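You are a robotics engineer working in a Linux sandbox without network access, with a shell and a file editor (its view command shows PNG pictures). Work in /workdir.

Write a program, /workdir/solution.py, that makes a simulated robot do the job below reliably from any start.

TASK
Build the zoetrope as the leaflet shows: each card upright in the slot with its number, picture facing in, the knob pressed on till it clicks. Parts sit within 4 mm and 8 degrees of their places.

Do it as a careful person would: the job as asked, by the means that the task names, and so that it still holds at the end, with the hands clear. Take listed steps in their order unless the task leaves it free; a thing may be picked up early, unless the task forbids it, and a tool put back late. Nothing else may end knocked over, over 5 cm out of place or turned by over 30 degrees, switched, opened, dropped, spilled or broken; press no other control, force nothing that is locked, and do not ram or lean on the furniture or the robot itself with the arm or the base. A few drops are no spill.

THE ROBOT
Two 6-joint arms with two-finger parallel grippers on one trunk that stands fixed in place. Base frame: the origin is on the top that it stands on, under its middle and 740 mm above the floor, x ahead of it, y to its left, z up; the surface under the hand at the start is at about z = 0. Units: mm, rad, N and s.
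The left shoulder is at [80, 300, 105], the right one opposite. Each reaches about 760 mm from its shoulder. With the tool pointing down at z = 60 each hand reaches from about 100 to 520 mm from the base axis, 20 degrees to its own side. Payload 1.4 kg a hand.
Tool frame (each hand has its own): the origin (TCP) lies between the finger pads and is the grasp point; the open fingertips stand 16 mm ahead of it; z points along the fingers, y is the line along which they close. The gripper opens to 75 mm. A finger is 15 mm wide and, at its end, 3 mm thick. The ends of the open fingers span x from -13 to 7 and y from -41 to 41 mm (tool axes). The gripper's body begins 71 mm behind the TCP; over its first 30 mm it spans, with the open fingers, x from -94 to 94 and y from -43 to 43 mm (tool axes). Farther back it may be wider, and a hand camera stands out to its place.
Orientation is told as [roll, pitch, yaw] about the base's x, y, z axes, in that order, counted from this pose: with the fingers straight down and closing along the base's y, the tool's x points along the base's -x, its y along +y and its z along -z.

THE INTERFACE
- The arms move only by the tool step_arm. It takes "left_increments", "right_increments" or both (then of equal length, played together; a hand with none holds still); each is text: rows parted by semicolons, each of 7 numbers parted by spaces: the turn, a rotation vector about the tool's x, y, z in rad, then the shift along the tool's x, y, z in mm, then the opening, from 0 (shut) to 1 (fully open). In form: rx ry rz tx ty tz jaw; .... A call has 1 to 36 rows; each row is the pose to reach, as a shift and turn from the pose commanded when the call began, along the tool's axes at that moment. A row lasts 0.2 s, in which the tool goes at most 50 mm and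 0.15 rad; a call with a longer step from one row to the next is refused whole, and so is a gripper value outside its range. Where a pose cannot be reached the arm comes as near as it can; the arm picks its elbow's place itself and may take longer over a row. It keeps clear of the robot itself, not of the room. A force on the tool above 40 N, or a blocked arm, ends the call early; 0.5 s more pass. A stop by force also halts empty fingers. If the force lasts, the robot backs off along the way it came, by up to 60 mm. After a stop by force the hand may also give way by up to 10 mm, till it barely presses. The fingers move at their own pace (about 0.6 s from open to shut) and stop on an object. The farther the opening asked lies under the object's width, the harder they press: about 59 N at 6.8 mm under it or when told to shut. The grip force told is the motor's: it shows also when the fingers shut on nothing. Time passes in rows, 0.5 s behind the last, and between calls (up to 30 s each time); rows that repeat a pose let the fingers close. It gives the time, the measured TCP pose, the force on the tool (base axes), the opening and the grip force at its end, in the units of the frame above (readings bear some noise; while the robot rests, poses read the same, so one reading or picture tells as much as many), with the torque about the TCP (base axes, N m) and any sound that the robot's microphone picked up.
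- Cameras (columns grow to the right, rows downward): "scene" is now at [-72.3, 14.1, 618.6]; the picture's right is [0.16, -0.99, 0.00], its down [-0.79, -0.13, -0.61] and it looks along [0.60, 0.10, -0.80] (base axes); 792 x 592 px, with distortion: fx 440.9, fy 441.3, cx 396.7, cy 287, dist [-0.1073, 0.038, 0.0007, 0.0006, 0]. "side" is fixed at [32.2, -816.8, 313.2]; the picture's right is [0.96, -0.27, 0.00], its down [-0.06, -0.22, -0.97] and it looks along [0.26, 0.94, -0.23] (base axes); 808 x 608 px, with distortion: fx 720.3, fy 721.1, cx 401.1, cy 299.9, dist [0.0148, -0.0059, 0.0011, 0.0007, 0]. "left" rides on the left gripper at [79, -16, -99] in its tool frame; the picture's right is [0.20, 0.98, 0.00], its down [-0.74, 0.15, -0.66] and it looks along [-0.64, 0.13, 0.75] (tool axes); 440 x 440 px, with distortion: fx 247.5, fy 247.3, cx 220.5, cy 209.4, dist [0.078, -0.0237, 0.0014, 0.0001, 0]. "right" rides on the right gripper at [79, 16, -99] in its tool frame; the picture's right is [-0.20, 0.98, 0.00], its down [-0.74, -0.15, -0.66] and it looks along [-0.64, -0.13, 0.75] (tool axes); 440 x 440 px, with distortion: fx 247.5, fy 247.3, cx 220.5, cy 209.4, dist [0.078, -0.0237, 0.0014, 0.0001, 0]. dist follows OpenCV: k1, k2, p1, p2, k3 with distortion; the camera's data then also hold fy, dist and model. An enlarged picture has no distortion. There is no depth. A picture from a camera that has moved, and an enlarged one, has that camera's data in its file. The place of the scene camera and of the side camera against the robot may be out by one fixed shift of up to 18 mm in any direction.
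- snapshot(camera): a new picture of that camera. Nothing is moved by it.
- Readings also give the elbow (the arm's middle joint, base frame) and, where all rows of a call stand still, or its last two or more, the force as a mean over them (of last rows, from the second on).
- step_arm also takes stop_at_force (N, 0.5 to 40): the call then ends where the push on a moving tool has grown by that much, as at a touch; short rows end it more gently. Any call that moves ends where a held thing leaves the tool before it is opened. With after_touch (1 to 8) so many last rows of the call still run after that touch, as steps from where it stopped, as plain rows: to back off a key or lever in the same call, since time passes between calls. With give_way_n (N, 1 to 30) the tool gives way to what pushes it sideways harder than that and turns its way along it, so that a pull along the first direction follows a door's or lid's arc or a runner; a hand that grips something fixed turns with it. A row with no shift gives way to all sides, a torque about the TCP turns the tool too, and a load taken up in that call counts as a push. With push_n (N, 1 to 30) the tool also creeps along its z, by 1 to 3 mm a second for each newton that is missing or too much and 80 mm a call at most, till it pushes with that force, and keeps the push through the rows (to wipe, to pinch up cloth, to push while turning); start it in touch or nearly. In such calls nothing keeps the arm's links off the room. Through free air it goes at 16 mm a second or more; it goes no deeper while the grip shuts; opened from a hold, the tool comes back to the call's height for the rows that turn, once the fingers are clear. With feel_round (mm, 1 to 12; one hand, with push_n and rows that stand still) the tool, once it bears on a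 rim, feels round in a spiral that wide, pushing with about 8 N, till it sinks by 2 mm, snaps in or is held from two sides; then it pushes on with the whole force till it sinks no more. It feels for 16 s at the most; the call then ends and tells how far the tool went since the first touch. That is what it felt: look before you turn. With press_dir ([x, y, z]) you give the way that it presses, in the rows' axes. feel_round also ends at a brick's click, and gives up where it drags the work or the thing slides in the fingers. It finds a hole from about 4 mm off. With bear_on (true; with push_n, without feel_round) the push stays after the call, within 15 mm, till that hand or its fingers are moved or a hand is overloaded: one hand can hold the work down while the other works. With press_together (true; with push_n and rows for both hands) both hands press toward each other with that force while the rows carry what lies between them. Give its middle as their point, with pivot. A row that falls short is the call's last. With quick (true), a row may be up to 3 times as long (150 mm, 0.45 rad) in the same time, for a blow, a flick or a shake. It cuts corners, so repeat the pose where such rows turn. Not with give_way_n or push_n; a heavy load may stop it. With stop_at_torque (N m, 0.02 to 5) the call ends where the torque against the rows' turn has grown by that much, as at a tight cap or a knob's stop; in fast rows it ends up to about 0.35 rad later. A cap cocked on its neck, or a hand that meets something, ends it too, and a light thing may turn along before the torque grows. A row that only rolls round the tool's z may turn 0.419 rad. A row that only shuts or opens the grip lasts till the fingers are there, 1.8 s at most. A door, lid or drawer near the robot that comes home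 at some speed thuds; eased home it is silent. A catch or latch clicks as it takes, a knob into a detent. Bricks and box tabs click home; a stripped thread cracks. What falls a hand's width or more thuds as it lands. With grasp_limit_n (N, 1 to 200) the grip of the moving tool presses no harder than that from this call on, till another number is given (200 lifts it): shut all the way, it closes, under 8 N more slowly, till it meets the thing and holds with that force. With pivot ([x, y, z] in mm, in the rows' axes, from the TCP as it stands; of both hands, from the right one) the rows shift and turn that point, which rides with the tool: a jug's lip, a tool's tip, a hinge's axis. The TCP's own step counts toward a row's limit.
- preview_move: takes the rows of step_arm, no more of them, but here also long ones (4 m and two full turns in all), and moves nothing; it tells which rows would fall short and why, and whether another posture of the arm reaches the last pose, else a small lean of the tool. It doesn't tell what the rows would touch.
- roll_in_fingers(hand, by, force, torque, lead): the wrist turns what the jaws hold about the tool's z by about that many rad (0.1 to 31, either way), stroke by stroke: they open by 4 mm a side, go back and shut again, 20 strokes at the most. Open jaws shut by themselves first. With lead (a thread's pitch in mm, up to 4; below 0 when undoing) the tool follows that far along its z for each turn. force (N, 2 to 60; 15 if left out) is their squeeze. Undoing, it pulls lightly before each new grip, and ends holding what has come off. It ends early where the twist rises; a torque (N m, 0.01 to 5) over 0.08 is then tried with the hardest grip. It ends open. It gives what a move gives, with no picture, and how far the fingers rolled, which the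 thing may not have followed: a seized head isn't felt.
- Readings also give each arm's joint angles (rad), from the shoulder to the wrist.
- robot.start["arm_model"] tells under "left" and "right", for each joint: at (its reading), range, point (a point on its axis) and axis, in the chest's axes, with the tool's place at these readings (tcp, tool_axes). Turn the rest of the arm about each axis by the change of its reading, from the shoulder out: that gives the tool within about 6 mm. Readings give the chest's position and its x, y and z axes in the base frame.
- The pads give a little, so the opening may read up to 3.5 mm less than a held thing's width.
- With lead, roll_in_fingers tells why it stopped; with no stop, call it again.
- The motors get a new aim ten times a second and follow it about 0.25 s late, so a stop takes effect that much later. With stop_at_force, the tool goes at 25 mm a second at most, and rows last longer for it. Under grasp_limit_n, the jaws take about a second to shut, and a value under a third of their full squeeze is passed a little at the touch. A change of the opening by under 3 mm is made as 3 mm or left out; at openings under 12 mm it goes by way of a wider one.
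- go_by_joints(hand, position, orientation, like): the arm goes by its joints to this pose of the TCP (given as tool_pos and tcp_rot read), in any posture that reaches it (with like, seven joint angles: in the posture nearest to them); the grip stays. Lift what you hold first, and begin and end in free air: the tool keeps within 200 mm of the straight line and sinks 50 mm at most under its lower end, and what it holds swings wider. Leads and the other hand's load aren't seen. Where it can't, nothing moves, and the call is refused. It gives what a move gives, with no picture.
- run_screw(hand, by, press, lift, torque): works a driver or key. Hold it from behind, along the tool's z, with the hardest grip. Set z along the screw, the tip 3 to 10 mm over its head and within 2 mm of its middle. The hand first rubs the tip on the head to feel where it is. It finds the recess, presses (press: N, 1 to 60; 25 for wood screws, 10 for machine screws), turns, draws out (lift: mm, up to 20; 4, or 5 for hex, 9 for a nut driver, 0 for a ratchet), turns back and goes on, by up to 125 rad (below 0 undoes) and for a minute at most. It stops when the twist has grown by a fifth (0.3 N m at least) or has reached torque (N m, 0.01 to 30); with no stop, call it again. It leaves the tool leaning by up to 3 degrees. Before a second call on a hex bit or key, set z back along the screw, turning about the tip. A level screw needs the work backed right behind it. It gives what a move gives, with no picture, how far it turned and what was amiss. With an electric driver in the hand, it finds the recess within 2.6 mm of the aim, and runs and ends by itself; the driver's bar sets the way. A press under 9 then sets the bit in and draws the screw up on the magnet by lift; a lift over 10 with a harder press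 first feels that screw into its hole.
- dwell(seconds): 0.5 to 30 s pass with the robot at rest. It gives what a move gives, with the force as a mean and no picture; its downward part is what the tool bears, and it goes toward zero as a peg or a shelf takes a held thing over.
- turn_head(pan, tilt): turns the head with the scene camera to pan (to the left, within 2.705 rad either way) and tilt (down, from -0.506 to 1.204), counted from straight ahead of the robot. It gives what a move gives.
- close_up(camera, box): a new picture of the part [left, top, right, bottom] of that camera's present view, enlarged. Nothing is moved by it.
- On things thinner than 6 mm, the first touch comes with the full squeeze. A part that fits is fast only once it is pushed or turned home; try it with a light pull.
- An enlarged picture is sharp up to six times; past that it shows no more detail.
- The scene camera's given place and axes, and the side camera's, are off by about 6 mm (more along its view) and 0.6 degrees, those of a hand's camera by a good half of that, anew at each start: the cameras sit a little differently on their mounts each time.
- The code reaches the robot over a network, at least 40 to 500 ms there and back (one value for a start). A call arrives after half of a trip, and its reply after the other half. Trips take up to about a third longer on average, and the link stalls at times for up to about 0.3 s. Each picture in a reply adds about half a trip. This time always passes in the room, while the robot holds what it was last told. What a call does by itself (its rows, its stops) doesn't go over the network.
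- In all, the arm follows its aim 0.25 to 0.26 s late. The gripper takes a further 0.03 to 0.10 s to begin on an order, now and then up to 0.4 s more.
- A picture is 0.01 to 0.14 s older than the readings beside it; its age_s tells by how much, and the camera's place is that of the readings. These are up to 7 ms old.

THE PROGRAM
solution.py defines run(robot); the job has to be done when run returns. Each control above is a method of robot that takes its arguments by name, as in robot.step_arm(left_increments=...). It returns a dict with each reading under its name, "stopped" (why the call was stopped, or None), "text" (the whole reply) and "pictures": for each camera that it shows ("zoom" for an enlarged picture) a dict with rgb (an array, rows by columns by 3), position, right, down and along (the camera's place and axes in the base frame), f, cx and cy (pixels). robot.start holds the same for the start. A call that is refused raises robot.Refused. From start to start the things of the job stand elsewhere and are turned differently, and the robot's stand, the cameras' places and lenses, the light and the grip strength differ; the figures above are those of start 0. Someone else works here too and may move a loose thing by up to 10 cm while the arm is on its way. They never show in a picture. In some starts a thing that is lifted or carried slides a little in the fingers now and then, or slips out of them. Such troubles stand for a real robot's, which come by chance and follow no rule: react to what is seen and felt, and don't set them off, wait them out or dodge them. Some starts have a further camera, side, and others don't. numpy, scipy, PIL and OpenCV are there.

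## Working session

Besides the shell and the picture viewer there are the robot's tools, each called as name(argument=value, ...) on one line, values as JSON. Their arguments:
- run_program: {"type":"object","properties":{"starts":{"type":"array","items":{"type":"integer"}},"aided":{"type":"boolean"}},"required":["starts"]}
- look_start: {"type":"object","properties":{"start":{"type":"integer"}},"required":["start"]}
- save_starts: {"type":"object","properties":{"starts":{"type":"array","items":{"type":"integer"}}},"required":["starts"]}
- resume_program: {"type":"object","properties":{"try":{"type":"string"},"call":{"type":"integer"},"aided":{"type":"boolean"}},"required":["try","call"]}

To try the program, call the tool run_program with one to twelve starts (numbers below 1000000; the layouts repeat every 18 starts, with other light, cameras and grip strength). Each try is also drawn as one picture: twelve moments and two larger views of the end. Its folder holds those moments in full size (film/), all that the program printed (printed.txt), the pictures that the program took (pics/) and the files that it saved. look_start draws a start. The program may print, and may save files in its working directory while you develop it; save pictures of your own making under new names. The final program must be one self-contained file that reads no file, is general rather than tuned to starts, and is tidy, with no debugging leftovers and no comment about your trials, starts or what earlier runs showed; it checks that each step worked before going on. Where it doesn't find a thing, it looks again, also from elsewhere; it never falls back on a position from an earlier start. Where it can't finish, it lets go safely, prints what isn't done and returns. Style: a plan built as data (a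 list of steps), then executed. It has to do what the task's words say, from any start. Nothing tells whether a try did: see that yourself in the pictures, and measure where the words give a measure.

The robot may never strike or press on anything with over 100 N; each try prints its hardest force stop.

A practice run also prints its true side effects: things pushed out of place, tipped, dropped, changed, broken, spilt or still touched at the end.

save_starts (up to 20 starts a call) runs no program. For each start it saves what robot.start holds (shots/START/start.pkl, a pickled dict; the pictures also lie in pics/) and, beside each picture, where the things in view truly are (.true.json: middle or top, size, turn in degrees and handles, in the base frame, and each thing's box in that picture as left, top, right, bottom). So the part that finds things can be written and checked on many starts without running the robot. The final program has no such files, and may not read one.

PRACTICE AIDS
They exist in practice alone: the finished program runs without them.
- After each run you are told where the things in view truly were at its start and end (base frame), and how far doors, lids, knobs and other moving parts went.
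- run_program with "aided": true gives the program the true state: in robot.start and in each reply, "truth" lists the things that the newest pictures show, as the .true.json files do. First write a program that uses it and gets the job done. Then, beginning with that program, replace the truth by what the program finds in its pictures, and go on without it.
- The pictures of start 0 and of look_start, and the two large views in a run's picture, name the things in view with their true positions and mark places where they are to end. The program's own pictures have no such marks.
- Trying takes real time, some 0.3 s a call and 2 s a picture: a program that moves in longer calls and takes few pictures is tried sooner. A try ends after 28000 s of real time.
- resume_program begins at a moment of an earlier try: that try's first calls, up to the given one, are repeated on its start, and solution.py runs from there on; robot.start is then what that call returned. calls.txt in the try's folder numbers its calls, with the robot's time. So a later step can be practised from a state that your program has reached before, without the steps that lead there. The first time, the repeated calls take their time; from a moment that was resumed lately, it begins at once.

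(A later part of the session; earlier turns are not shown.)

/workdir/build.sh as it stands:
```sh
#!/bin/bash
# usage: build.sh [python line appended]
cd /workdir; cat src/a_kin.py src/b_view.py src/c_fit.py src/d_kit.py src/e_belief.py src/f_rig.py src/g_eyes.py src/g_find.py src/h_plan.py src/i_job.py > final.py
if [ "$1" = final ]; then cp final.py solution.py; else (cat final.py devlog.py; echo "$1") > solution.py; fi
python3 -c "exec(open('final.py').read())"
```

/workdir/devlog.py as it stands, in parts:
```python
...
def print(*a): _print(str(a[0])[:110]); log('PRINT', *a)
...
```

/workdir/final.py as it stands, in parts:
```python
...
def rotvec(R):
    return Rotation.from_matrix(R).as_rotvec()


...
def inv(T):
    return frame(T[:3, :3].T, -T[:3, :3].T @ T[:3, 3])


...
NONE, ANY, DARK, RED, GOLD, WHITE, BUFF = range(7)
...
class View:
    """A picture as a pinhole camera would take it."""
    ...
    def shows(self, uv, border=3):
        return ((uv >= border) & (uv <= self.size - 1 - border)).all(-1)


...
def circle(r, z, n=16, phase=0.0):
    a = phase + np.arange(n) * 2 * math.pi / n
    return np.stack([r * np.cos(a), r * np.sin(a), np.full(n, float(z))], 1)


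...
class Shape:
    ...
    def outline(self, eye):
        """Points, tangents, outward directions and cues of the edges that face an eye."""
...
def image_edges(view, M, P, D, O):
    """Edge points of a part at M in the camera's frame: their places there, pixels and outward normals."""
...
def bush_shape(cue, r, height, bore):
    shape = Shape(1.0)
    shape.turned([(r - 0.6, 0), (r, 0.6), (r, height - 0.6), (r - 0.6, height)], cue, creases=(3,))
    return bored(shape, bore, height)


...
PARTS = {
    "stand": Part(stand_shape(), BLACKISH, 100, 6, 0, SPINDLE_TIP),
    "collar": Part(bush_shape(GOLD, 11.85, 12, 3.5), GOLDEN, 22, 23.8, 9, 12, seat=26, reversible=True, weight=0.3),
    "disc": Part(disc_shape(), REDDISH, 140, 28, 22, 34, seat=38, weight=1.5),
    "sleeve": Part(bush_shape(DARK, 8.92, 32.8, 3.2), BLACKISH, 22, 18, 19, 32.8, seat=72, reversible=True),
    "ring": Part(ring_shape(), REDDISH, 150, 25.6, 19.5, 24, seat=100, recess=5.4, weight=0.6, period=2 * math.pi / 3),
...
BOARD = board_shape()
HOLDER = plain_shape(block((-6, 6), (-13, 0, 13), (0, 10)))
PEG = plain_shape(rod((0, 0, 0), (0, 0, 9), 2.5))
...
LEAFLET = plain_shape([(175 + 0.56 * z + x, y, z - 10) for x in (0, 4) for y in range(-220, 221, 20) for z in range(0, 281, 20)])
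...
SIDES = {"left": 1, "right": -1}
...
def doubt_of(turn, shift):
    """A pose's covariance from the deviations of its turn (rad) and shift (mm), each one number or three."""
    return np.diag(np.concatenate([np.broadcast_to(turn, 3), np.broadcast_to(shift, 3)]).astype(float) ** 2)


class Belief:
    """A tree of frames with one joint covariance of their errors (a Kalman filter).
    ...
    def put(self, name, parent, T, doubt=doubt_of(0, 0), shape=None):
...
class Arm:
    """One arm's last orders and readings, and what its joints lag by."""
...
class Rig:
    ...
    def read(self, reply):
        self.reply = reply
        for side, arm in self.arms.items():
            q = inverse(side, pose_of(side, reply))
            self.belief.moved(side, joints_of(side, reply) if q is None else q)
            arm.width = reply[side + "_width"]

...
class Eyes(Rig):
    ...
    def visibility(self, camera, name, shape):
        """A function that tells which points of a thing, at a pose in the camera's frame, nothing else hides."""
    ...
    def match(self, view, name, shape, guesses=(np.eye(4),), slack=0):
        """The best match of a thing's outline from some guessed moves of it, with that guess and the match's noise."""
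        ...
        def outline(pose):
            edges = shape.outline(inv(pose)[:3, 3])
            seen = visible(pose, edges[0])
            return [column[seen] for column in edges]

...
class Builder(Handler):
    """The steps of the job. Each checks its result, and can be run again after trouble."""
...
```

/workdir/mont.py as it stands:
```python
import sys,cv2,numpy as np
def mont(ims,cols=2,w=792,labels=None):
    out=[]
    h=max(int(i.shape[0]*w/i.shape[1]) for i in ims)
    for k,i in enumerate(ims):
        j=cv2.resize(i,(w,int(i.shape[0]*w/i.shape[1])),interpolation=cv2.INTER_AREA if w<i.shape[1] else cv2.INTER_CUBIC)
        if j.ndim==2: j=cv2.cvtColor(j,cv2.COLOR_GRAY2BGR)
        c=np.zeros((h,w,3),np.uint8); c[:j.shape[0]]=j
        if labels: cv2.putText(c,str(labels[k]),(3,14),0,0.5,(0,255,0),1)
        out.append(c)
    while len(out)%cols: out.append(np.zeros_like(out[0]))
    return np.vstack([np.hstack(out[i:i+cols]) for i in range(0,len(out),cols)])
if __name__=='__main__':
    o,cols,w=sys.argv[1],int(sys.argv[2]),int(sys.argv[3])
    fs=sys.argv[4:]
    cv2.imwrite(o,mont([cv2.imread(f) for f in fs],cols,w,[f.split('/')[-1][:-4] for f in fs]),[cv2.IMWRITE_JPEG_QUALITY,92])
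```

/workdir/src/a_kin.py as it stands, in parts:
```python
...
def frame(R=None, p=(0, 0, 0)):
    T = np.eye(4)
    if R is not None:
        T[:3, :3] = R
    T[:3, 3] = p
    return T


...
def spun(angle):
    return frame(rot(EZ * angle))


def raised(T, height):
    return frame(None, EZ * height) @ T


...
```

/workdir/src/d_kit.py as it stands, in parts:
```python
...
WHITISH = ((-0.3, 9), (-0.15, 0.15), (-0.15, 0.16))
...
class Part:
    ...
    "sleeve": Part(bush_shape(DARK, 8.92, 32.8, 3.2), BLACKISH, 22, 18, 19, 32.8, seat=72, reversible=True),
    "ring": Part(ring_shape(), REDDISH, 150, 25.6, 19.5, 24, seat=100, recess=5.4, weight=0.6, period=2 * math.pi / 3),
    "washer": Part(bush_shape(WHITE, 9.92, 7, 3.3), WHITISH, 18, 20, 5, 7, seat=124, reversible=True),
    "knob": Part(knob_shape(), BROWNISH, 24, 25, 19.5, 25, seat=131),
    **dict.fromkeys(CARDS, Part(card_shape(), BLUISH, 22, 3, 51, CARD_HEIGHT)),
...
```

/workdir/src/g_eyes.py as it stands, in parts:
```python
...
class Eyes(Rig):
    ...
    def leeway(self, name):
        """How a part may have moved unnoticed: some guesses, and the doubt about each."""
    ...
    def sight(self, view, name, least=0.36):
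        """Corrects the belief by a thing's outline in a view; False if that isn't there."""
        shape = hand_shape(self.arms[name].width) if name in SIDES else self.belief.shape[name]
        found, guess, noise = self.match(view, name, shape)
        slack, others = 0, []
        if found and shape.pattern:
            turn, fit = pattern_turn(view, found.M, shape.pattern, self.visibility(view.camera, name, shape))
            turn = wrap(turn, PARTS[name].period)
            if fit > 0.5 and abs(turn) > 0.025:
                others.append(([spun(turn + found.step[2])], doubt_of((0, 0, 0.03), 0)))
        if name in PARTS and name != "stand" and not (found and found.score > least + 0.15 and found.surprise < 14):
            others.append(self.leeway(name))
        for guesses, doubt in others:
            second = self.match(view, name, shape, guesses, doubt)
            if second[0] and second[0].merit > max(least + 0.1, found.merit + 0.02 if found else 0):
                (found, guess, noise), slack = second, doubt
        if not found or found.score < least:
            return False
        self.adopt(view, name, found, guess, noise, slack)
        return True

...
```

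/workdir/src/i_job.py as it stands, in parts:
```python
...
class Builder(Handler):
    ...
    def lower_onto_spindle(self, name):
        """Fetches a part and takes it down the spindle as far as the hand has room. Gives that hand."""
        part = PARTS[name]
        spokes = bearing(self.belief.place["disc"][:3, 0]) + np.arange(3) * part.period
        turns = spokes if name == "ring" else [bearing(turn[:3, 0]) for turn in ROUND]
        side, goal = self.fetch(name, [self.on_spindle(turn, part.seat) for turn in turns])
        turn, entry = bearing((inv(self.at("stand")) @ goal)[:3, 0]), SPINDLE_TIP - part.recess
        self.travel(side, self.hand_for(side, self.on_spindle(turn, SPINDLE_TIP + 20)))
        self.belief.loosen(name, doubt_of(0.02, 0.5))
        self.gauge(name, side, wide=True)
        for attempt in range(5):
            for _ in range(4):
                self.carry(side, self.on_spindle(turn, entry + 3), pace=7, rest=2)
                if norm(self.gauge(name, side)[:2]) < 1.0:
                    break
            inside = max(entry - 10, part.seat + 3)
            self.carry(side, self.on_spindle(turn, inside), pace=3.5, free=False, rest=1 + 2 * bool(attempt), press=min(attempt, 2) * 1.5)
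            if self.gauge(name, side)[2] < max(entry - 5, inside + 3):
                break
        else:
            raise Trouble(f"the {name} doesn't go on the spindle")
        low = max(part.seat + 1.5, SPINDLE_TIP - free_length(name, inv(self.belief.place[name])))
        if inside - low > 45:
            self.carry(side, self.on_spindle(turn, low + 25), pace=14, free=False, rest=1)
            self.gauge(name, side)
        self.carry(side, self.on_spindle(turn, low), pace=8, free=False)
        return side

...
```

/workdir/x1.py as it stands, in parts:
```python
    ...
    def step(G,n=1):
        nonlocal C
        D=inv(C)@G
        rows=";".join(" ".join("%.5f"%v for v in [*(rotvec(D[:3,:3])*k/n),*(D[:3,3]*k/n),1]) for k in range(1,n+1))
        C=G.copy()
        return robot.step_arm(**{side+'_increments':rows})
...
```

View /workdir/v/m.png

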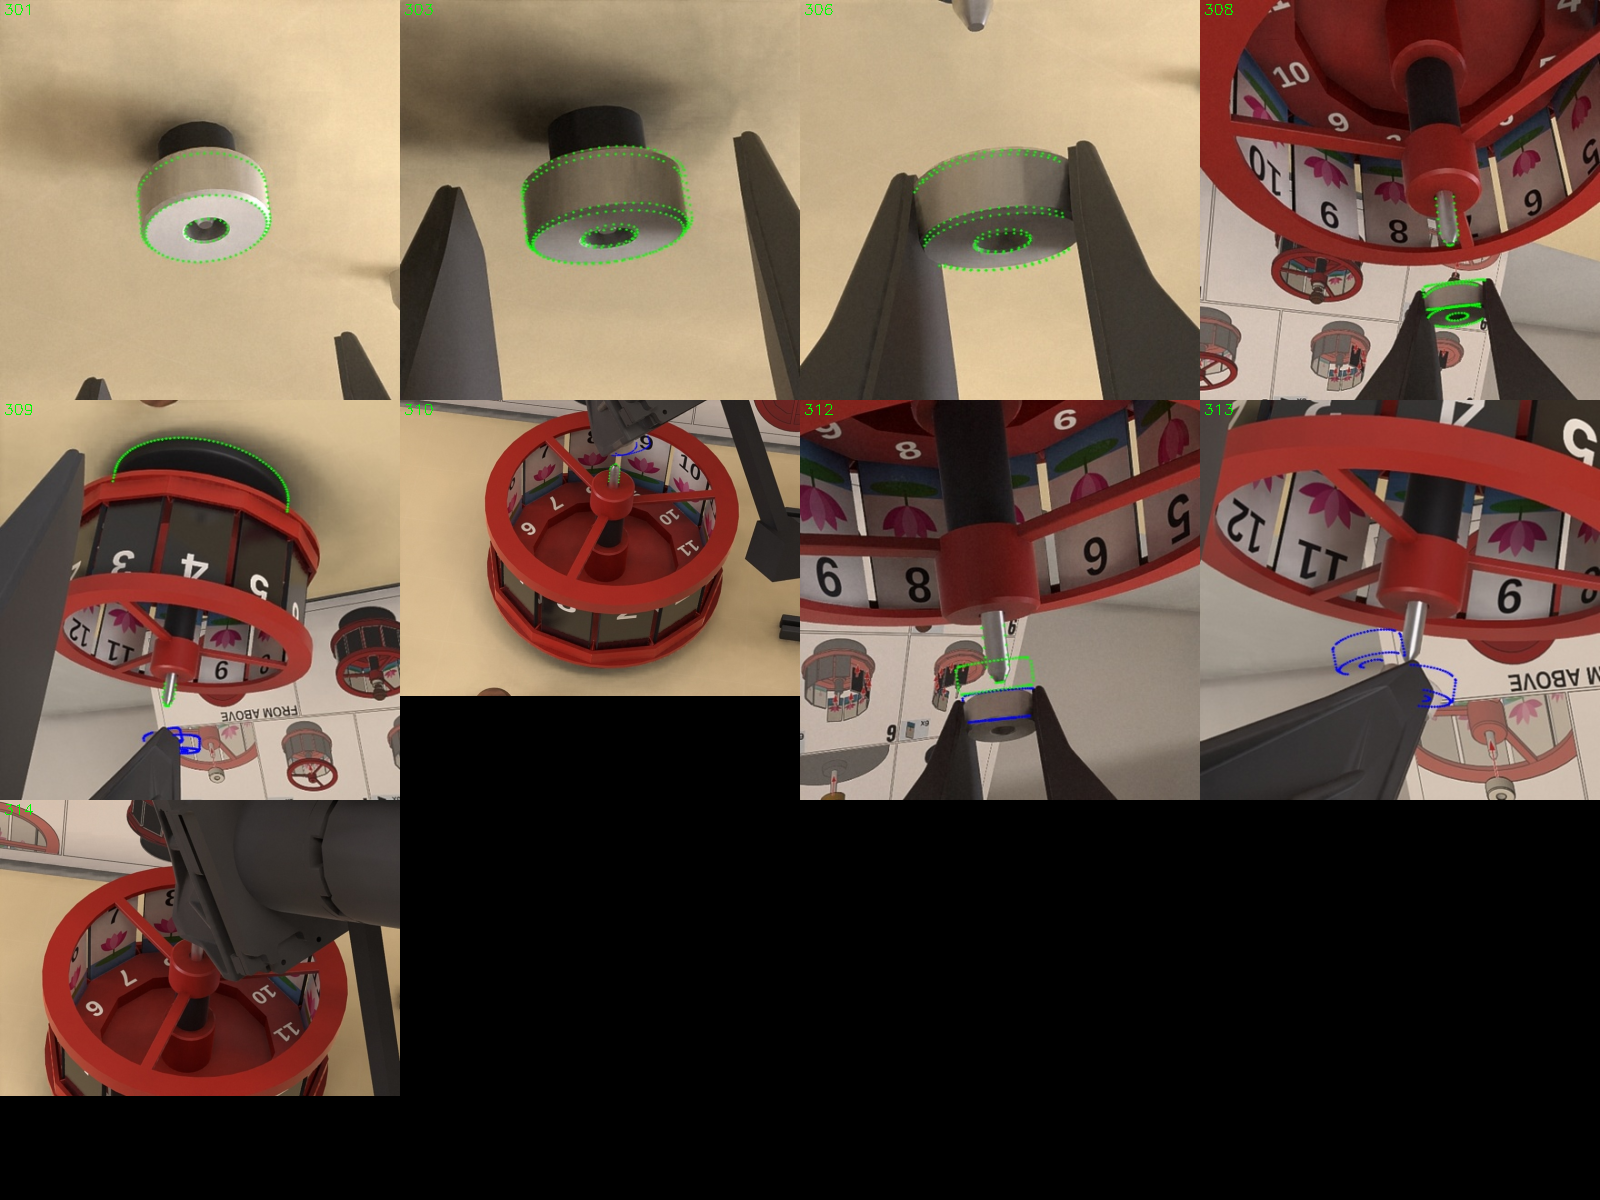

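```bash
cd /workdir && cat > off.py <<'EOF'
# offline harness: exec final.py + helpers to rebuild a Builder from a dbg pickle
import os, sys, pickle, time, glob, json
exec(open('/workdir/final.py').read())
np.set_printoptions(precision=1, suppress=True, linewidth=220)
def shape_named(n):
    return PARTS[n].shape if n in PARTS else dict(board=BOARD, holder=HOLDER, peg=PEG, leaflet=LEAFLET).get(n.split()[0])
def show(T): return '%s r%s' % (T[:3, 3], np.degrees(rotvec(T[:3, :3])))
def from_state(st):
    s = Builder.__new__(Builder); s.belief = Belief(); s.arms = {k: Arm(k) for k in SIDES}; s.at = s.belief.at
    vars(s.belief).update(st['belief']); vars(s).update(st.get('rest', {}))
    for k, a in st['arms'].items(): vars(s.arms[k]).update(a)
    s.belief.shape = {n: shape_named(n) for n in st['shapes'] if shape_named(n)}
    return s
def load(run, n):
    pic, cam, st = pickle.load(open('/workdir/runs/%s/dbg/%03d.pkl' % (run, n), 'rb'))
    pic = dict(pic, rgb=cv2.imdecode(pic['rgb'], 1))
    return from_state(st), View(pic, cam)
def draw(s, view, name, M, shape=None, img=None, col=(0, 255, 0)):
    shape = shape or s.belief.shape[name]
    img = view.rgb[..., ::-1].copy() if img is None else img
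    e = shape.outline(inv(M)[:3, 3]); uv = image_edges(view, M, *e[:3])[1][s.visibility(view.camera, name, shape)(M, e[0])]
    for p in uv[view.shows(uv)]: cv2.circle(img, tuple(np.round(p * 8).astype(int)), 6, col, -1, cv2.LINE_AA, 3)
    return img
def sheet(imgs, cols, w, out):
    imgs = [cv2.resize(i, (w, int(w * i.shape[0] / i.shape[1])), interpolation=cv2.INTER_AREA) for i in imgs]
    h = max(i.shape[0] for i in imgs); rows = -(-len(imgs) // cols); S = np.zeros((rows * h, cols * w, 3), np.uint8)
    for k, i in enumerate(imgs): S[k // cols * h:k // cols * h + i.shape[0], k % cols * w:k % cols * w + w] = i
    cv2.imwrite(out, S)
EOF
cat > t16.py <<'EOF'
from off import *
for h in (6.5, 7, 7.5, 8):
  for r in (9.92,):
    sh = bush_shape(ANY, r, h, 3.3); out = []
    for n in (301, 303, 306, 308, 309, 310, 312, 313):
        s, v = load('010_start0', n); s.belief.shape['washer'] = sh
        m = s.match(v, 'washer', sh)[0]
        out.append('%d %.2f/%d' % (n, m.score, m.count) if m else '%d -' % n)
    print(h, r, *out)
EOF
python3 t16.py; grep -h -A12 '"name": "washer"' shots/0/pics/*scene.true.json | head -30; cat shots/0/pics/*scene.true.json | head -c 1500
```

```text
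6.5 9.92 301 0.68/132 303 0.59/127 306 0.46/94 308 0.56/85 309 0.40/33 310 0.42/20 312 0.40/102 313 0.30/28
7 9.92 301 0.73/135 303 0.60/129 306 0.72/87 308 0.67/94 309 0.40/35 310 0.45/21 312 0.48/92 313 0.28/30
7.5 9.92 301 0.76/133 303 0.67/128 306 0.72/88 308 0.74/90 309 0.41/33 310 0.45/21 312 0.51/82 313 0.28/30
8 9.92 301 0.85/134 303 0.78/130 306 0.77/80 308 0.79/81 309 0.39/34 310 0.44/21 312 0.53/85 313 0.26/32
{"time_s": 0.0, "things": [{"name": "bearing collar", "centre": [144.0, 96.0, 6.0], "size": [24.0, 24.0, 12.0], "yaw": -127.0, "tilt": 0, "foot_top_z": [0.0, 12.0], "box": [355, 413, 372, 432]}, {"name": "slotted disc", "centre": [237.0, 359.0, 27.0], "size": [155.0, 155.0, 34.0], "yaw": 148.0, "tilt": 0, "foot_top_z": [10.0, 44.0], "box": [198, 297, 265, 382]}, {"name": "spacer sleeve", "centre": [509.0, 364.0, 26.0], "size": [18.0, 18.0, 33.0], "yaw": 141.0, "tilt": 0, "foot_top_z": [10.0, 43.0], "box": [261, 207, 274, 226]}, {"name": "picture card", "centre": [260.0, -105.0, 41.0], "size": [32.0, 3.0, 62.0], "yaw": -90.0, "tilt": 0, "foot_top_z": [10.0, 72.0], "box": [494, 348, 524, 371]}, {"name": "picture card", "centre": [260.0, -177.0, 41.0], "size": [32.0, 3.0, 62.0], "yaw": -90.0, "tilt": 0, "foot_top_z": [10.0, 72.0], "box": [541, 354, 574, 378]}, {"name": "picture card", "centre": [260.0, -249.0, 41.0], "size": [32.0, 3.0, 62.0], "yaw": -90.0, "tilt": 0, "foot_top_z": [10.0, 72.0], "box": [586, 361, 623, 383]}, {"name": "picture card", "centre": [260.0, -321.0, 41.0], "size": [32.0, 3.0, 62.0], "yaw": -90.0, "tilt": 0, "foot_top_z": [10.0, 72.0], "box": [631, 368, 672, 389]}, {"name": "picture card", "centre": [355.0, -105.0, 41.0], "size": [32.0, 3.0, 62.0], "yaw": -90.0, "tilt": 0, "foot_top_z": [10.0, 72.0], "box": [496, 295, 524, 321]}, {"name":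 "picture card", "centre": [355.0, -177.0, 41.0], "size": [32.0, 3.0, 62.0], "yaw": -90.0, "tilt": 0, "foot_top_z": [1
```

```bash
cd /workdir && python3 - <<'EOF'
import json,glob
seen={}
for f in sorted(glob.glob('shots/*/pics/*.true.json')):
    for t in json.load(open(f))['things']:
        if t['name'] not in seen: seen[t['name']]=t; print(f, {k:v for k,v in t.items() if k!='box'})
EOF
sed -i 's/for h in (6.5, 7, 7.5, 8)/for h in (8, 8.3, 8.6, 9)/' t16.py; python3 t16.py
```

```text
shots/0/pics/000_left.true.json {'name': 'bearing collar', 'centre': [144.0, 96.0, 6.0], 'size': [24.0, 24.0, 12.0], 'yaw': -127.0, 'tilt': 0, 'foot_top_z': [0.0, 12.0]}
shots/0/pics/000_left.true.json {'name': 'slotted disc', 'centre': [237.0, 359.0, 27.0], 'size': [155.0, 155.0, 34.0], 'yaw': 148.0, 'tilt': 0, 'foot_top_z': [10.0, 44.0]}
shots/0/pics/000_left.true.json {'name': 'spacer sleeve', 'centre': [509.0, 364.0, 26.0], 'size': [18.0, 18.0, 33.0], 'yaw': 141.0, 'tilt': 0, 'foot_top_z': [10.0, 43.0]}
shots/0/pics/000_left.true.json {'name': 'picture card', 'centre': [260.0, -105.0, 41.0], 'size': [32.0, 3.0, 62.0], 'yaw': -90.0, 'tilt': 0, 'foot_top_z': [10.0, 72.0]}
shots/0/pics/000_left.true.json {'name': 'top ring', 'centre': [435.0, 220.0, 22.0], 'size': [156.0, 156.0, 24.0], 'yaw': -90.0, 'tilt': 0, 'foot_top_z': [10.0, 34.0]}
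8 9.92 301 0.85/134 303 0.78/130 306 0.77/80 308 0.79/81 309 0.39/34 310 0.44/21 312 0.53/85 313 0.26/32
8.3 9.92 301 0.83/134 303 0.77/130 306 0.77/78 308 0.80/79 309 0.40/33 310 0.45/21 312 0.31/56 313 0.26/32
8.6 9.92 301 0.71/134 303 0.66/131 306 0.75/78 308 0.78/78 309 0.42/33 310 0.45/21 312 0.33/56 313 0.27/32
9 9.92 301 0.69/136 303 0.60/131 306 0.57/84 308 0.79/77 309 0.41/34 310 0.45/21 312 0.38/91 313 0.26/33
```

```bash
cd /workdir && python3 - <<'EOF'
import re
def sub(f, a, b):
    s = open(f).read(); assert s.count(a) == 1, (f, a, s.count(a)); open(f, 'w').write(s.replace(a, b))
sub('src/d_kit.py', 'seat=100, recess', 'seat=98.5, recess')
sub('src/d_kit.py', 'Part(bush_shape(WHITE, 9.92, 7, 3.3), WHITISH, 18, 20, 5, 7, seat=124', 'Part(bush_shape(ANY, 9.92, 8, 3.3), WHITISH, 18, 20, 5.5, 8, seat=122.5')
sub('src/d_kit.py', 'seat=131)', 'seat=130.5)')
sub('src/g_eyes.py', '''                others.append(([spun(turn + found.step[2])], doubt_of((0, 0, 0.03), 0)))
        if name in PARTS and name != "stand" and not (found and found.score > least + 0.15 and found.surprise < 14):
            others.append(self.leeway(name))
        for guesses, doubt in others:
            second = self.match(view, name, shape, guesses, doubt)
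            if second[0] and second[0].merit > max(least + 0.1, found.merit + 0.02 if found else 0):
''', '''                others.append(([spun(turn + found.step[2])], doubt_of((0, 0, 0.03), 0), 0.0))
        held_afar = self.belief.parent[name] in SIDES.keys() - {view.camera}
        if name in PARTS and name != "stand" and not held_afar and not (found and found.score > 0.7 and found.surprise < 14):
            others.append((*self.leeway(name), 0.1))
        for guesses, doubt, lead in others:
            second = self.match(view, name, shape, guesses, doubt)
            if second[0] and second[0].count > 40 and second[0].merit - lead > max(0.4, found.merit if found else 0):
''')
sub('src/i_job.py', 'low = max(part.seat + 1.5,', 'low = max(part.seat + 3,')
EOF
cat > ed.py <<'EOF'
def sub(f, a, b):
    f = '/workdir/' + (f if '.' in f else 'src/' + f + '.py')
    s = open(f).read(); assert s.count(a) == 1, (f, a, s.count(a)); open(f, 'w').write(s.replace(a, b))
def between(f, a, z, b):
    """replaces from the start of a up to (not including) z"""
    f = '/workdir/' + (f if '.' in f else 'src/' + f + '.py')
    s = open(f).read(); assert s.count(a) == 1, (f, a, s.count(a)); i = s.index(a); j = s.index(z, i + len(a)) if z else len(s)
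    open(f, 'w').write(s[:i] + b + s[j:])
EOF
./build.sh "RESUME, FIRST = '/workdir/runs/010_start0/state_19.pkl', 20"
```

```text
(no output)
```

resume_program(try="010_start0", call=487)

```text
start 0: the program ran to its end; ended at 796 s after 54 calls; force stops 0; side effects: none; picture: runs/011_start0/film.png
truly, at the start (base frame, mm): bearing collar middle [144.0, 96.0, 6.0], turned -127.0 degrees; slotted disc middle [237.0, 359.0, 27.0], turned 148.0 degrees; spacer sleeve middle [509.0, 364.0, 26.0], turned 141.0 degrees; picture card middle [260.0, -105.0, 41.0], turned -90.0 degrees; picture card middle [260.0, -177.0, 41.0], turned -90.0 degrees; picture card middle [260.0, -249.0, 41.0], turned -90.0 degrees; picture card middle [260.0, -321.0, 41.0], turned -90.0 degrees; picture card middle [355.0, -105.0, 41.0], turned -90.0 degrees; picture card middle [355.0, -177.0, 41.0], turned -90.0 degrees; picture card middle [355.0, -249.0, 41.0], turned -90.0 degrees; picture card middle [355.0, -321.0, 41.0], turned -90.0 degrees; picture card middle [450.0, -105.0, 41.0], turned -90.0 degrees; picture card middle [450.0, -177.0, 41.0], turned -90.0 degrees; picture card middle [450.0, -249.0, 41.0], turned -90.0 degrees; picture card middle [450.0, -321.0, 41.0], turned -90.0 degrees; top ring middle [435.0, 220.0, 22.0], turned -90.0 degrees
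truly, at the end (base frame, mm): slotted disc middle [360.0, 30.0, 65.0], turned 168.0 degrees; spacer sleeve middle [360.0, 30.0, 98.0], turned -146.0 degrees; picture card middle [347.0, 129.0, 12.0], turned 4.0 degrees; picture card middle [313.0, -21.0, 83.0], turned 138.0 degrees; picture card middle [278.0, -72.0, 26.0], turned -3.0 degrees; picture card middle [441.0, -23.0, 12.0], turned -116.0 degrees; picture card middle [331.0, -86.0, 15.0], turned 168.0 degrees; picture card middle [394.0, -67.0, 12.0], turned 177.0 degrees; picture card middle [370.0, -102.0, 20.0], turned -5.0 degrees; picture card middle [345.0, -38.0, 83.0], turned 168.0 degrees; picture card middle [381.0, -35.0, 83.0], turned -162.0 degrees; picture card middle [462.0, 17.0, 12.0], turned -97.0 degrees; picture card middle [500.0, -11.0, 14.0], turned 66.0 degrees; picture card middle [333.0, -63.0, 12.0], turned 156.0 degrees; top ring middle [435.0, 220.0, 22.0], turned -90.0 degrees; thrust washer middle [360.0, 30.0, 119.0], turned -104.0 degrees
put the washer on the spindle: the washer is not at the spindle
put the washer on the spindle: no hand can take the washer as it lies
put the washer on the spindle: the left arm has no clear way
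put the washer on the spindle: the left arm stopped: out of reach
put the washer on the spindle: the washer is not where it was
Not done: put the washer on the spindle; press the knob on till it clicks
```

```bash
cd /workdir; cut -c1-200 runs/011_start0/log.txt | head -60;  python3 mont.py v/m.png 4 400 $(ls runs/011_start0/dbg/*.jpg | head -16)
```

```text
298 PICK washer right cost 6.1 lean 35 at [247.2 141.1  17.9] q [ 1.2  0.5  1.7  0.4 -0.1 -0.1] to [357.1  31.3 132.2] [ 0.8  0.3  1.5  0.8 -0.  -0.1]
299  drive left by [-195.2  203.2   30.8] short [ 0.4 -0.6 -0.9] dq [-13.8  -1.7   4.8  -6.4  10.9  11.3] F [-0.9, -2.0, 1.9] w 75.2 3.2s
300  drive right by [  63.7  329.4 -140. ] short [-0.3  0.8 -0.4] dq [-1.   2.1 -1.2 -1.6  7.2  3.9] F [-2.4, -5.3, -1.1] w 34.8 4.1s
301   see right washer score 0.84 n 135 sur 0.6 step [-0.4 -2.1 -0.1] [ 0.5 -0.1  0. ] 0.02s
302  drive right by [ -0.9  -1.2 -32.3] short [-1.2  0.8 -0.5] dq [ 4.4  2.6 -2.5  1.6 -5.7 -4.9] F [0.0, 1.6, 1.3] w 34.8 1.5s
303   see right washer score 0.78 n 130 sur 0.2 step [ 0.1  0.1 -0.4] [ 0.3 -0.2  0. ] 0.01s
304  grip right 0 -> 18.4 35.1
305  drive right by [ 0.3 -0.1 30. ] short [-0.5  0.6  2.5] dq [ 1.4 -3.9 -2.7  2.6 -0.5 -2.5] F [0.9, -0.2, -2.7] w 18.4 3.5s
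306   see right washer score 0.76 n 81 sur 0.3 step [ 0.8  0.7 -0. ] [ 0.4 -0.   0. ] 0.01s
306  in hand [-0.   0.1 -0.4] r[ 0.3 -0.3 -0.2]
307  drive right by [ 109.1 -109.4  122.8] short [-2.5 -0.1  0.3] dq [ 6.1 -2.1 -0.3  7.3 -7.5 -6.7] F [-4.5, -4.4, -3.7] w 18.4 5.1s
308   see right stand score 0.61 n 18 sur 0.9 step [ 2.8  0.9 -0.1] [-0.  -0.1  0. ] 0.05s
308   see right washer score 0.66 n 77 sur 0.5 step [ 1.2  0.9 -0.7] [ 0.1 -0.3 -0. ] 0.02s
308   see+ right washer score 0.76 n 78 sur 2.9 step [ 5.1  4.  -2.5] [ 2.5 -2.6 -0. ] 0.09s
309   see left stand score 0.90 n 86 sur 1.8 step [-1.2 -0.4 -4.9] [ 0.5  0.1 -0.2] 0.03s
309   see left washer score 0.42 n 37 sur 2.2 step [ 3.1 -1.3 -0.7] [ 0. -1.  0.] 0.02s
309  rel washer [  1.2   0.1 159.5] r[ 0.4 -0.9  0. ] 0.49
310  drive right by [ -1.2   0.  -16.3] short [0.4 0.5 1.7] dq [ -0.2   3.7 -11.8   8.1  -0.4  -4.6] F [2.7, 2.1, 1.7] w 18.4 2.6s
311   see right stand nothing
311   see right washer score 0.79 n 80 sur 0.8 step [-0.5 -0.5  0.3] [-0.3  0.6  0. ] 0.02s
312   see left stand nothing
312   see left washer score 0.38 n 32 sur 0.8 step [-1.3  1.5  0.2] [-0.5 -0.6 -0. ] 0.02s
313   see scene stand nothing
313   see scene washer nothing
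313  rel washer [ -0.3  -0.3 141.2] r[-0.4 -0.1 -0. ] 0.90
314  drive right by [  0.2   0.3 -11. ] short [ 1.  -0.1 -0. ] dq [-1.7 -2.   4.3 -6.8  0.8  3.7] F [2.2, 4.7, 2.5] w 18.4 4.1s
315   see right stand nothing
315   see right washer score 0.70 n 69 sur 0.6 step [-0.7 -0.4  0.3] [-0.   0.6 -0. ] 0.02s
316   see left stand nothing
316   see left washer score 0.55 n 32 sur 5.8 step [ 6.2 -4.9 -3.4] [ 0.5 -1.3  0. ] 0.02s
317   see scene stand nothing
317   see scene washer nothing
317  rel washer [ -0.7   0.4 129.4] r[ 0.1 -0.1  0. ] 1.03
318  drive right by [ 0.6 -0.4 -3.9] short [ 0.2  0.  -1.6] dq [  1.3  -3.1  11.7 -12.2  -4.4   0.5] F [-1.3, 0.5, 1.8] w 18.4 4.6s
319  grip right 32 -> 31.6 0.1
320  drive right by [ 0.3 -0.1 30. ] short [-0.5 -0.6  0.6] dq [-0.2  0.5 -4.3  6.8  0.3  0. ] F [-1.3, -1.3, -1.1] w 31.6 1.1s
321   see right stand nothing
321   see right washer score 0.24 n 127 sur 15.1 step [-2.9  1.1  9.5] [-0.1 -1.4  0. ] 0.03s
321   see+ right washer score 0.36 n 134 sur 10.8 step [-3.6  2.3 14.3] [-0.7 -0.7  0. ] 0.02s
322   see left stand score 0.96 n 77 sur 0.5 step [ 0.2 -0.1 -0.3] [ 0.2  0.1 -0. ] 0.03s
322   see left washer score 0.11 n 70 sur 4.2 step [ 2.  -1.1 -4.6] [-0.   0.1  0. ] 0.03s
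322   see+ left washer nothing
323   see scene stand nothing
323   see scene washer score 0.15 n 82 sur 1.7 step [ 1.2  0.2 -4.5] [ 0.1  0.3 -0. ] 0.04s
323   see+ scene washer nothing
323 PRINT put the washer on the spindle: the washer is not at the spindle
324  drive right by [ 0.4 -0.1 35. ] short [0.2 0.2 0.3] dq [ 0.1  2.  -4.2  2.2 -0.  -0. ] F [-4.4, -5.1, -3.8] w 31.6 1.6s
325   see scene stand score 0.49 n 20 sur 1.5 step [-0.3  0.   0.5] [-0.1  0.1 -0. ] 0.04s
325   see scene board score 0.84 n 152 sur 2.7 step [ 0.8  0.1 -0.4] [0.1 0.2 0. ] 0.04s
326   see+ scene washer score 0.26 n 156 sur 15.5 step [ -9.  -20.2  -0.3] [ 0.3 -0.  -0. ] 0.03s
326   see+ scene washer score 0.68 n 124 sur 3.7 step [9.4 2.6 4.8] [ -3.3 -10.7   1.8] 0.36s
327   see+ scene washer score 0.24 n 156 sur 2.5 step [ 7.5 -5.7 -8.6] [0.4 0.9 0. ] 0.02s
327   see+ scene washer score 0.55 n 72 sur 5.9 step [-6.1 -5.9 14.9] [-15.8  -4.1   8.7] 0.36s
328   see+ scene washer score 0.25 n 156 sur 12.8 step [-12.8  16.5   1. ] [-0.3  0.  -0. ] 0.03s
328   see+ scene washer score 0.69 n 123 sur 8.4 step [13.3  8.8 -3.5] [ 3.2  5.4 -1.7] 0.40s
329   see+ scene washer score 0.05 n 149 sur 5.2 step [-4.6 12.1 -0.5] [-0.1  0.  -0. ] 0.03s
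329   see+ scene washer score 0.35 n 71 sur 8.0 step [  3.2   4.6 -17.7] [-0.2 17.6  0.1] 0.36s
330   see+ scene washer score 0.19 n 140 sur 11.5 step [-13.3  12.7  -0.9] [-0.6 -0.4 -0. ] 0.03s
330   see+ scene washer score 0.59 n 123 sur 7.8 step [-7.6  2.2 15.2] [11.  19.6 -6. ] 0.33s
330   see scene washer score 0.69 n 123 sur 0.0 step [-0.2 -0.1  0.2] [ 0. -0.  0.] 0.02s
```

View /workdir/v/m.png

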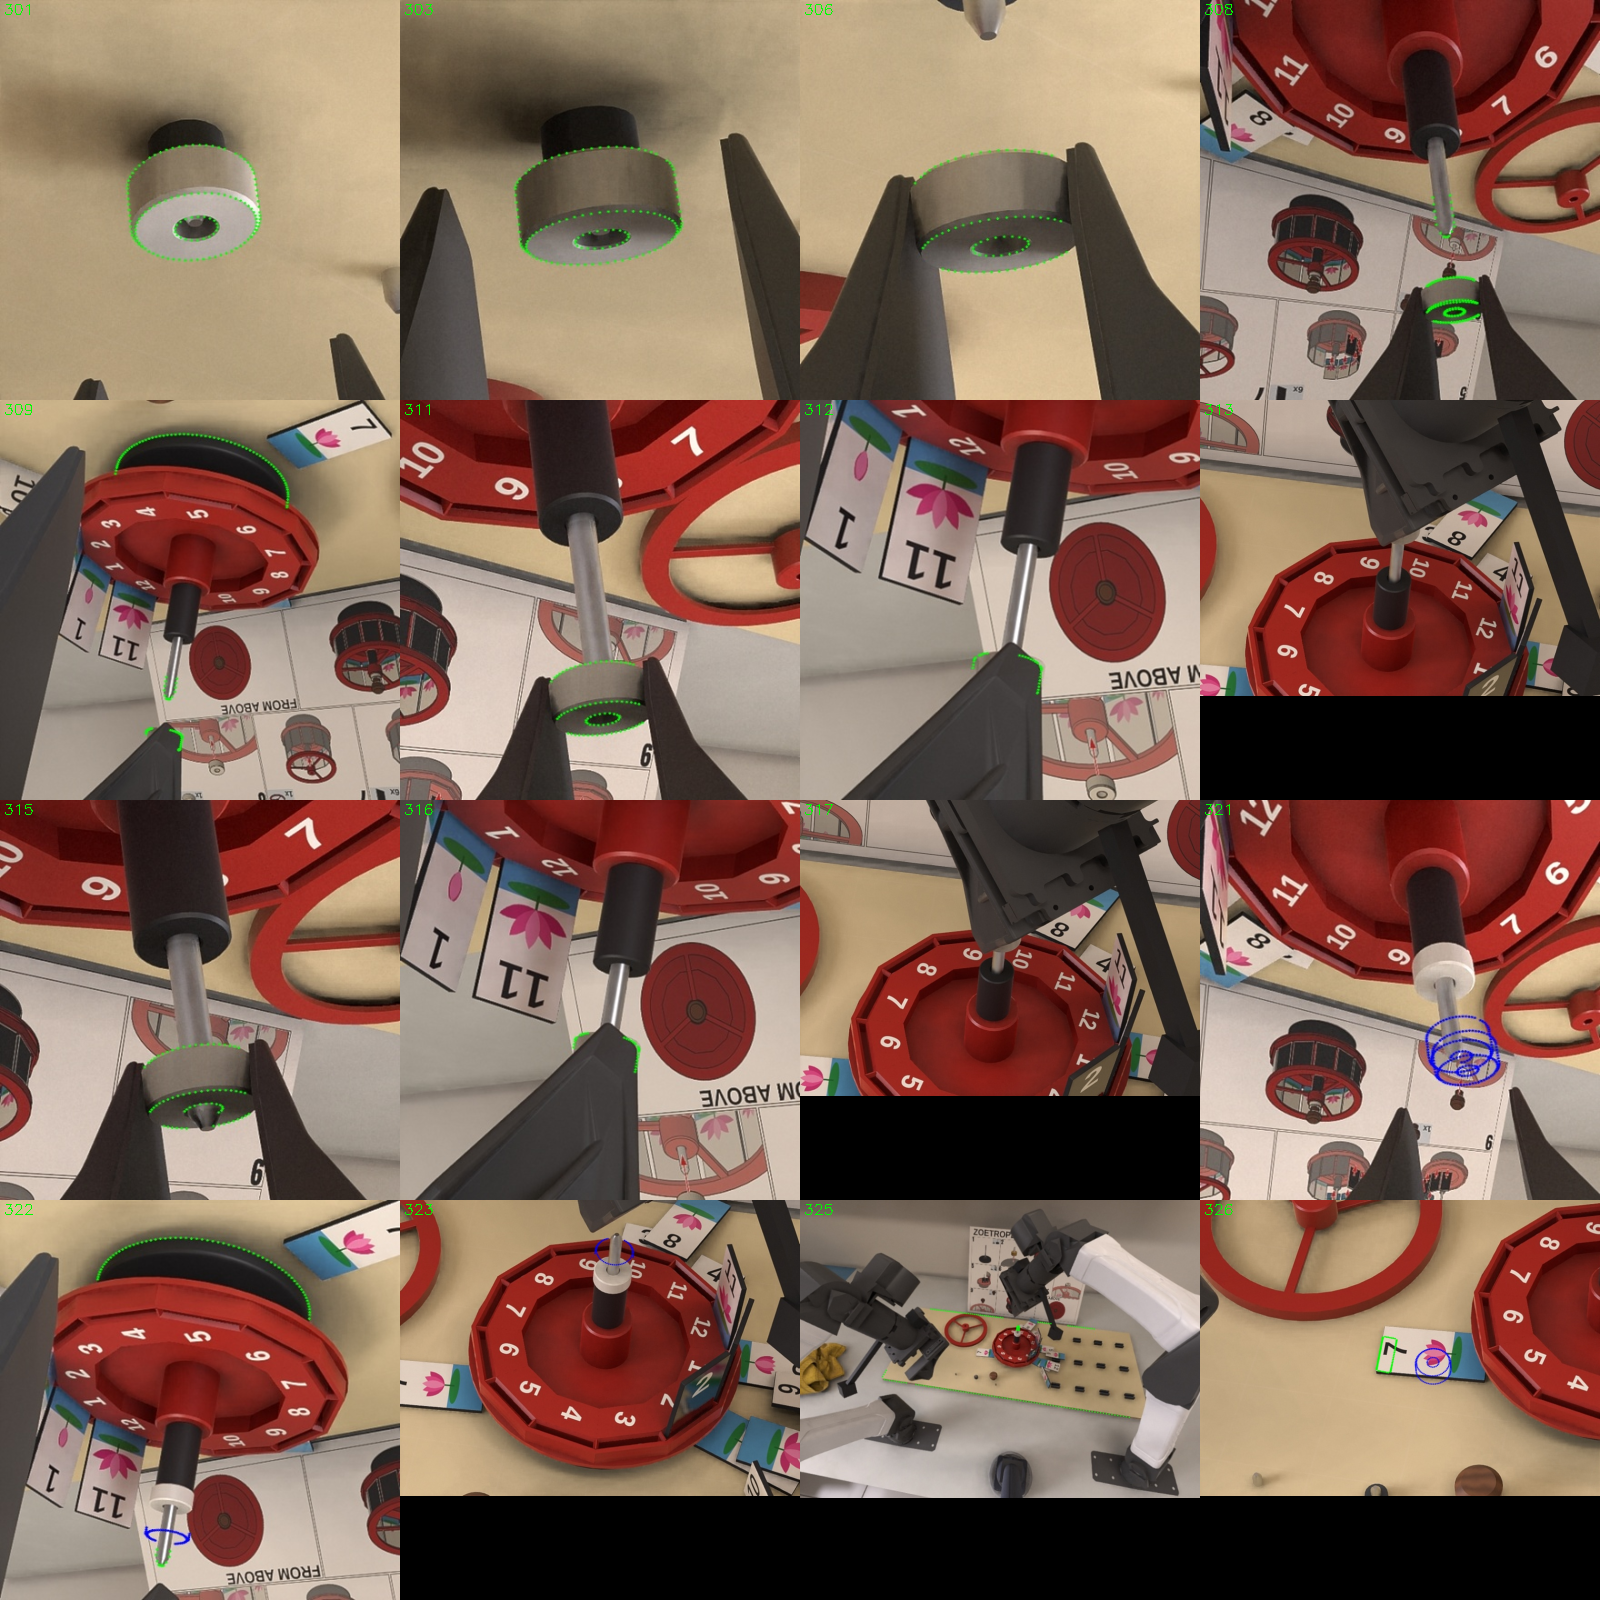

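```bash
cd /workdir && python3 - <<'EOF'
import pickle, numpy as np
st = pickle.load(open('runs/010_start0/state_19.pkl','rb'))
from off import *
s = from_state(st)
s.belief.put('washer', 'stand', raised(frame(), 122.5), doubt_of(0.01, 0.3))
st['belief']['P'] = s.belief.P
pickle.dump(st, open('v/knob_state.pkl','wb'))
EOF
./build.sh "RESUME, FIRST = '/workdir/v/knob_state.pkl', 21"
```

```text
(no output)
```

resume_program(try="010_start0", call=487)

```text
start 0: the program ran to its end; ended at 890 s after 227 calls; force stops 4, the hardest at 49 N; side effects: none; picture: runs/012_start0/film.png
truly, at the start (base frame, mm): bearing collar middle [144.0, 96.0, 6.0], turned -127.0 degrees; slotted disc middle [237.0, 359.0, 27.0], turned 148.0 degrees; spacer sleeve middle [509.0, 364.0, 26.0], turned 141.0 degrees; picture card middle [260.0, -105.0, 41.0], turned -90.0 degrees; picture card middle [260.0, -177.0, 41.0], turned -90.0 degrees; picture card middle [260.0, -249.0, 41.0], turned -90.0 degrees; picture card middle [260.0, -321.0, 41.0], turned -90.0 degrees; picture card middle [355.0, -105.0, 41.0], turned -90.0 degrees; picture card middle [355.0, -177.0, 41.0], turned -90.0 degrees; picture card middle [355.0, -249.0, 41.0], turned -90.0 degrees; picture card middle [355.0, -321.0, 41.0], turned -90.0 degrees; picture card middle [450.0, -105.0, 41.0], turned -90.0 degrees; picture card middle [450.0, -177.0, 41.0], turned -90.0 degrees; picture card middle [450.0, -249.0, 41.0], turned -90.0 degrees; picture card middle [450.0, -321.0, 41.0], turned -90.0 degrees; top ring middle [435.0, 220.0, 22.0], turned -90.0 degrees
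truly, at the end (base frame, mm): slotted disc middle [359.0, 29.0, 65.0], turned 160.0 degrees; spacer sleeve middle [359.0, 29.0, 98.0], turned -149.0 degrees; picture card middle [345.0, 134.0, 12.0], turned 0.0 degrees; picture card middle [306.0, -16.0, 83.0], turned 130.0 degrees; picture card middle [278.0, -72.0, 26.0], turned -8.0 degrees; picture card middle [441.0, -23.0, 12.0], turned -116.0 degrees; picture card middle [331.0, -86.0, 15.0], turned 168.0 degrees; picture card middle [394.0, -67.0, 12.0], turned 177.0 degrees; picture card middle [371.0, -102.0, 20.0], turned -4.0 degrees; picture card middle [336.0, -37.0, 83.0], turned 160.0 degrees; picture card middle [372.0, -40.0, 83.0], turned -170.0 degrees; picture card middle [462.0, 17.0, 12.0], turned -97.0 degrees; picture card middle [500.0, -11.0, 14.0], turned 65.0 degrees; picture card middle [333.0, -63.0, 12.0], turned 156.0 degrees; top ring middle [435.0, 220.0, 22.0], turned -90.0 degrees; thrust washer middle [250.0, 140.0, 21.0], turned -90.0 degrees
press the knob on till it clicks: the left arm stopped: stopped in row 6 (left hand): the force on the tool pa
press the knob on till it clicks: the left arm stopped: stopped in row 6 (left hand): the force on the tool pa
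press the knob on till it clicks: the left arm stopped: stopped in row 6 (left hand): the force on the tool pa
press the knob on till it clicks: the knob is not at the spindle
press the knob on till it clicks: the knob is nowhere to be seen
Not done: press the knob on till it clicks
```

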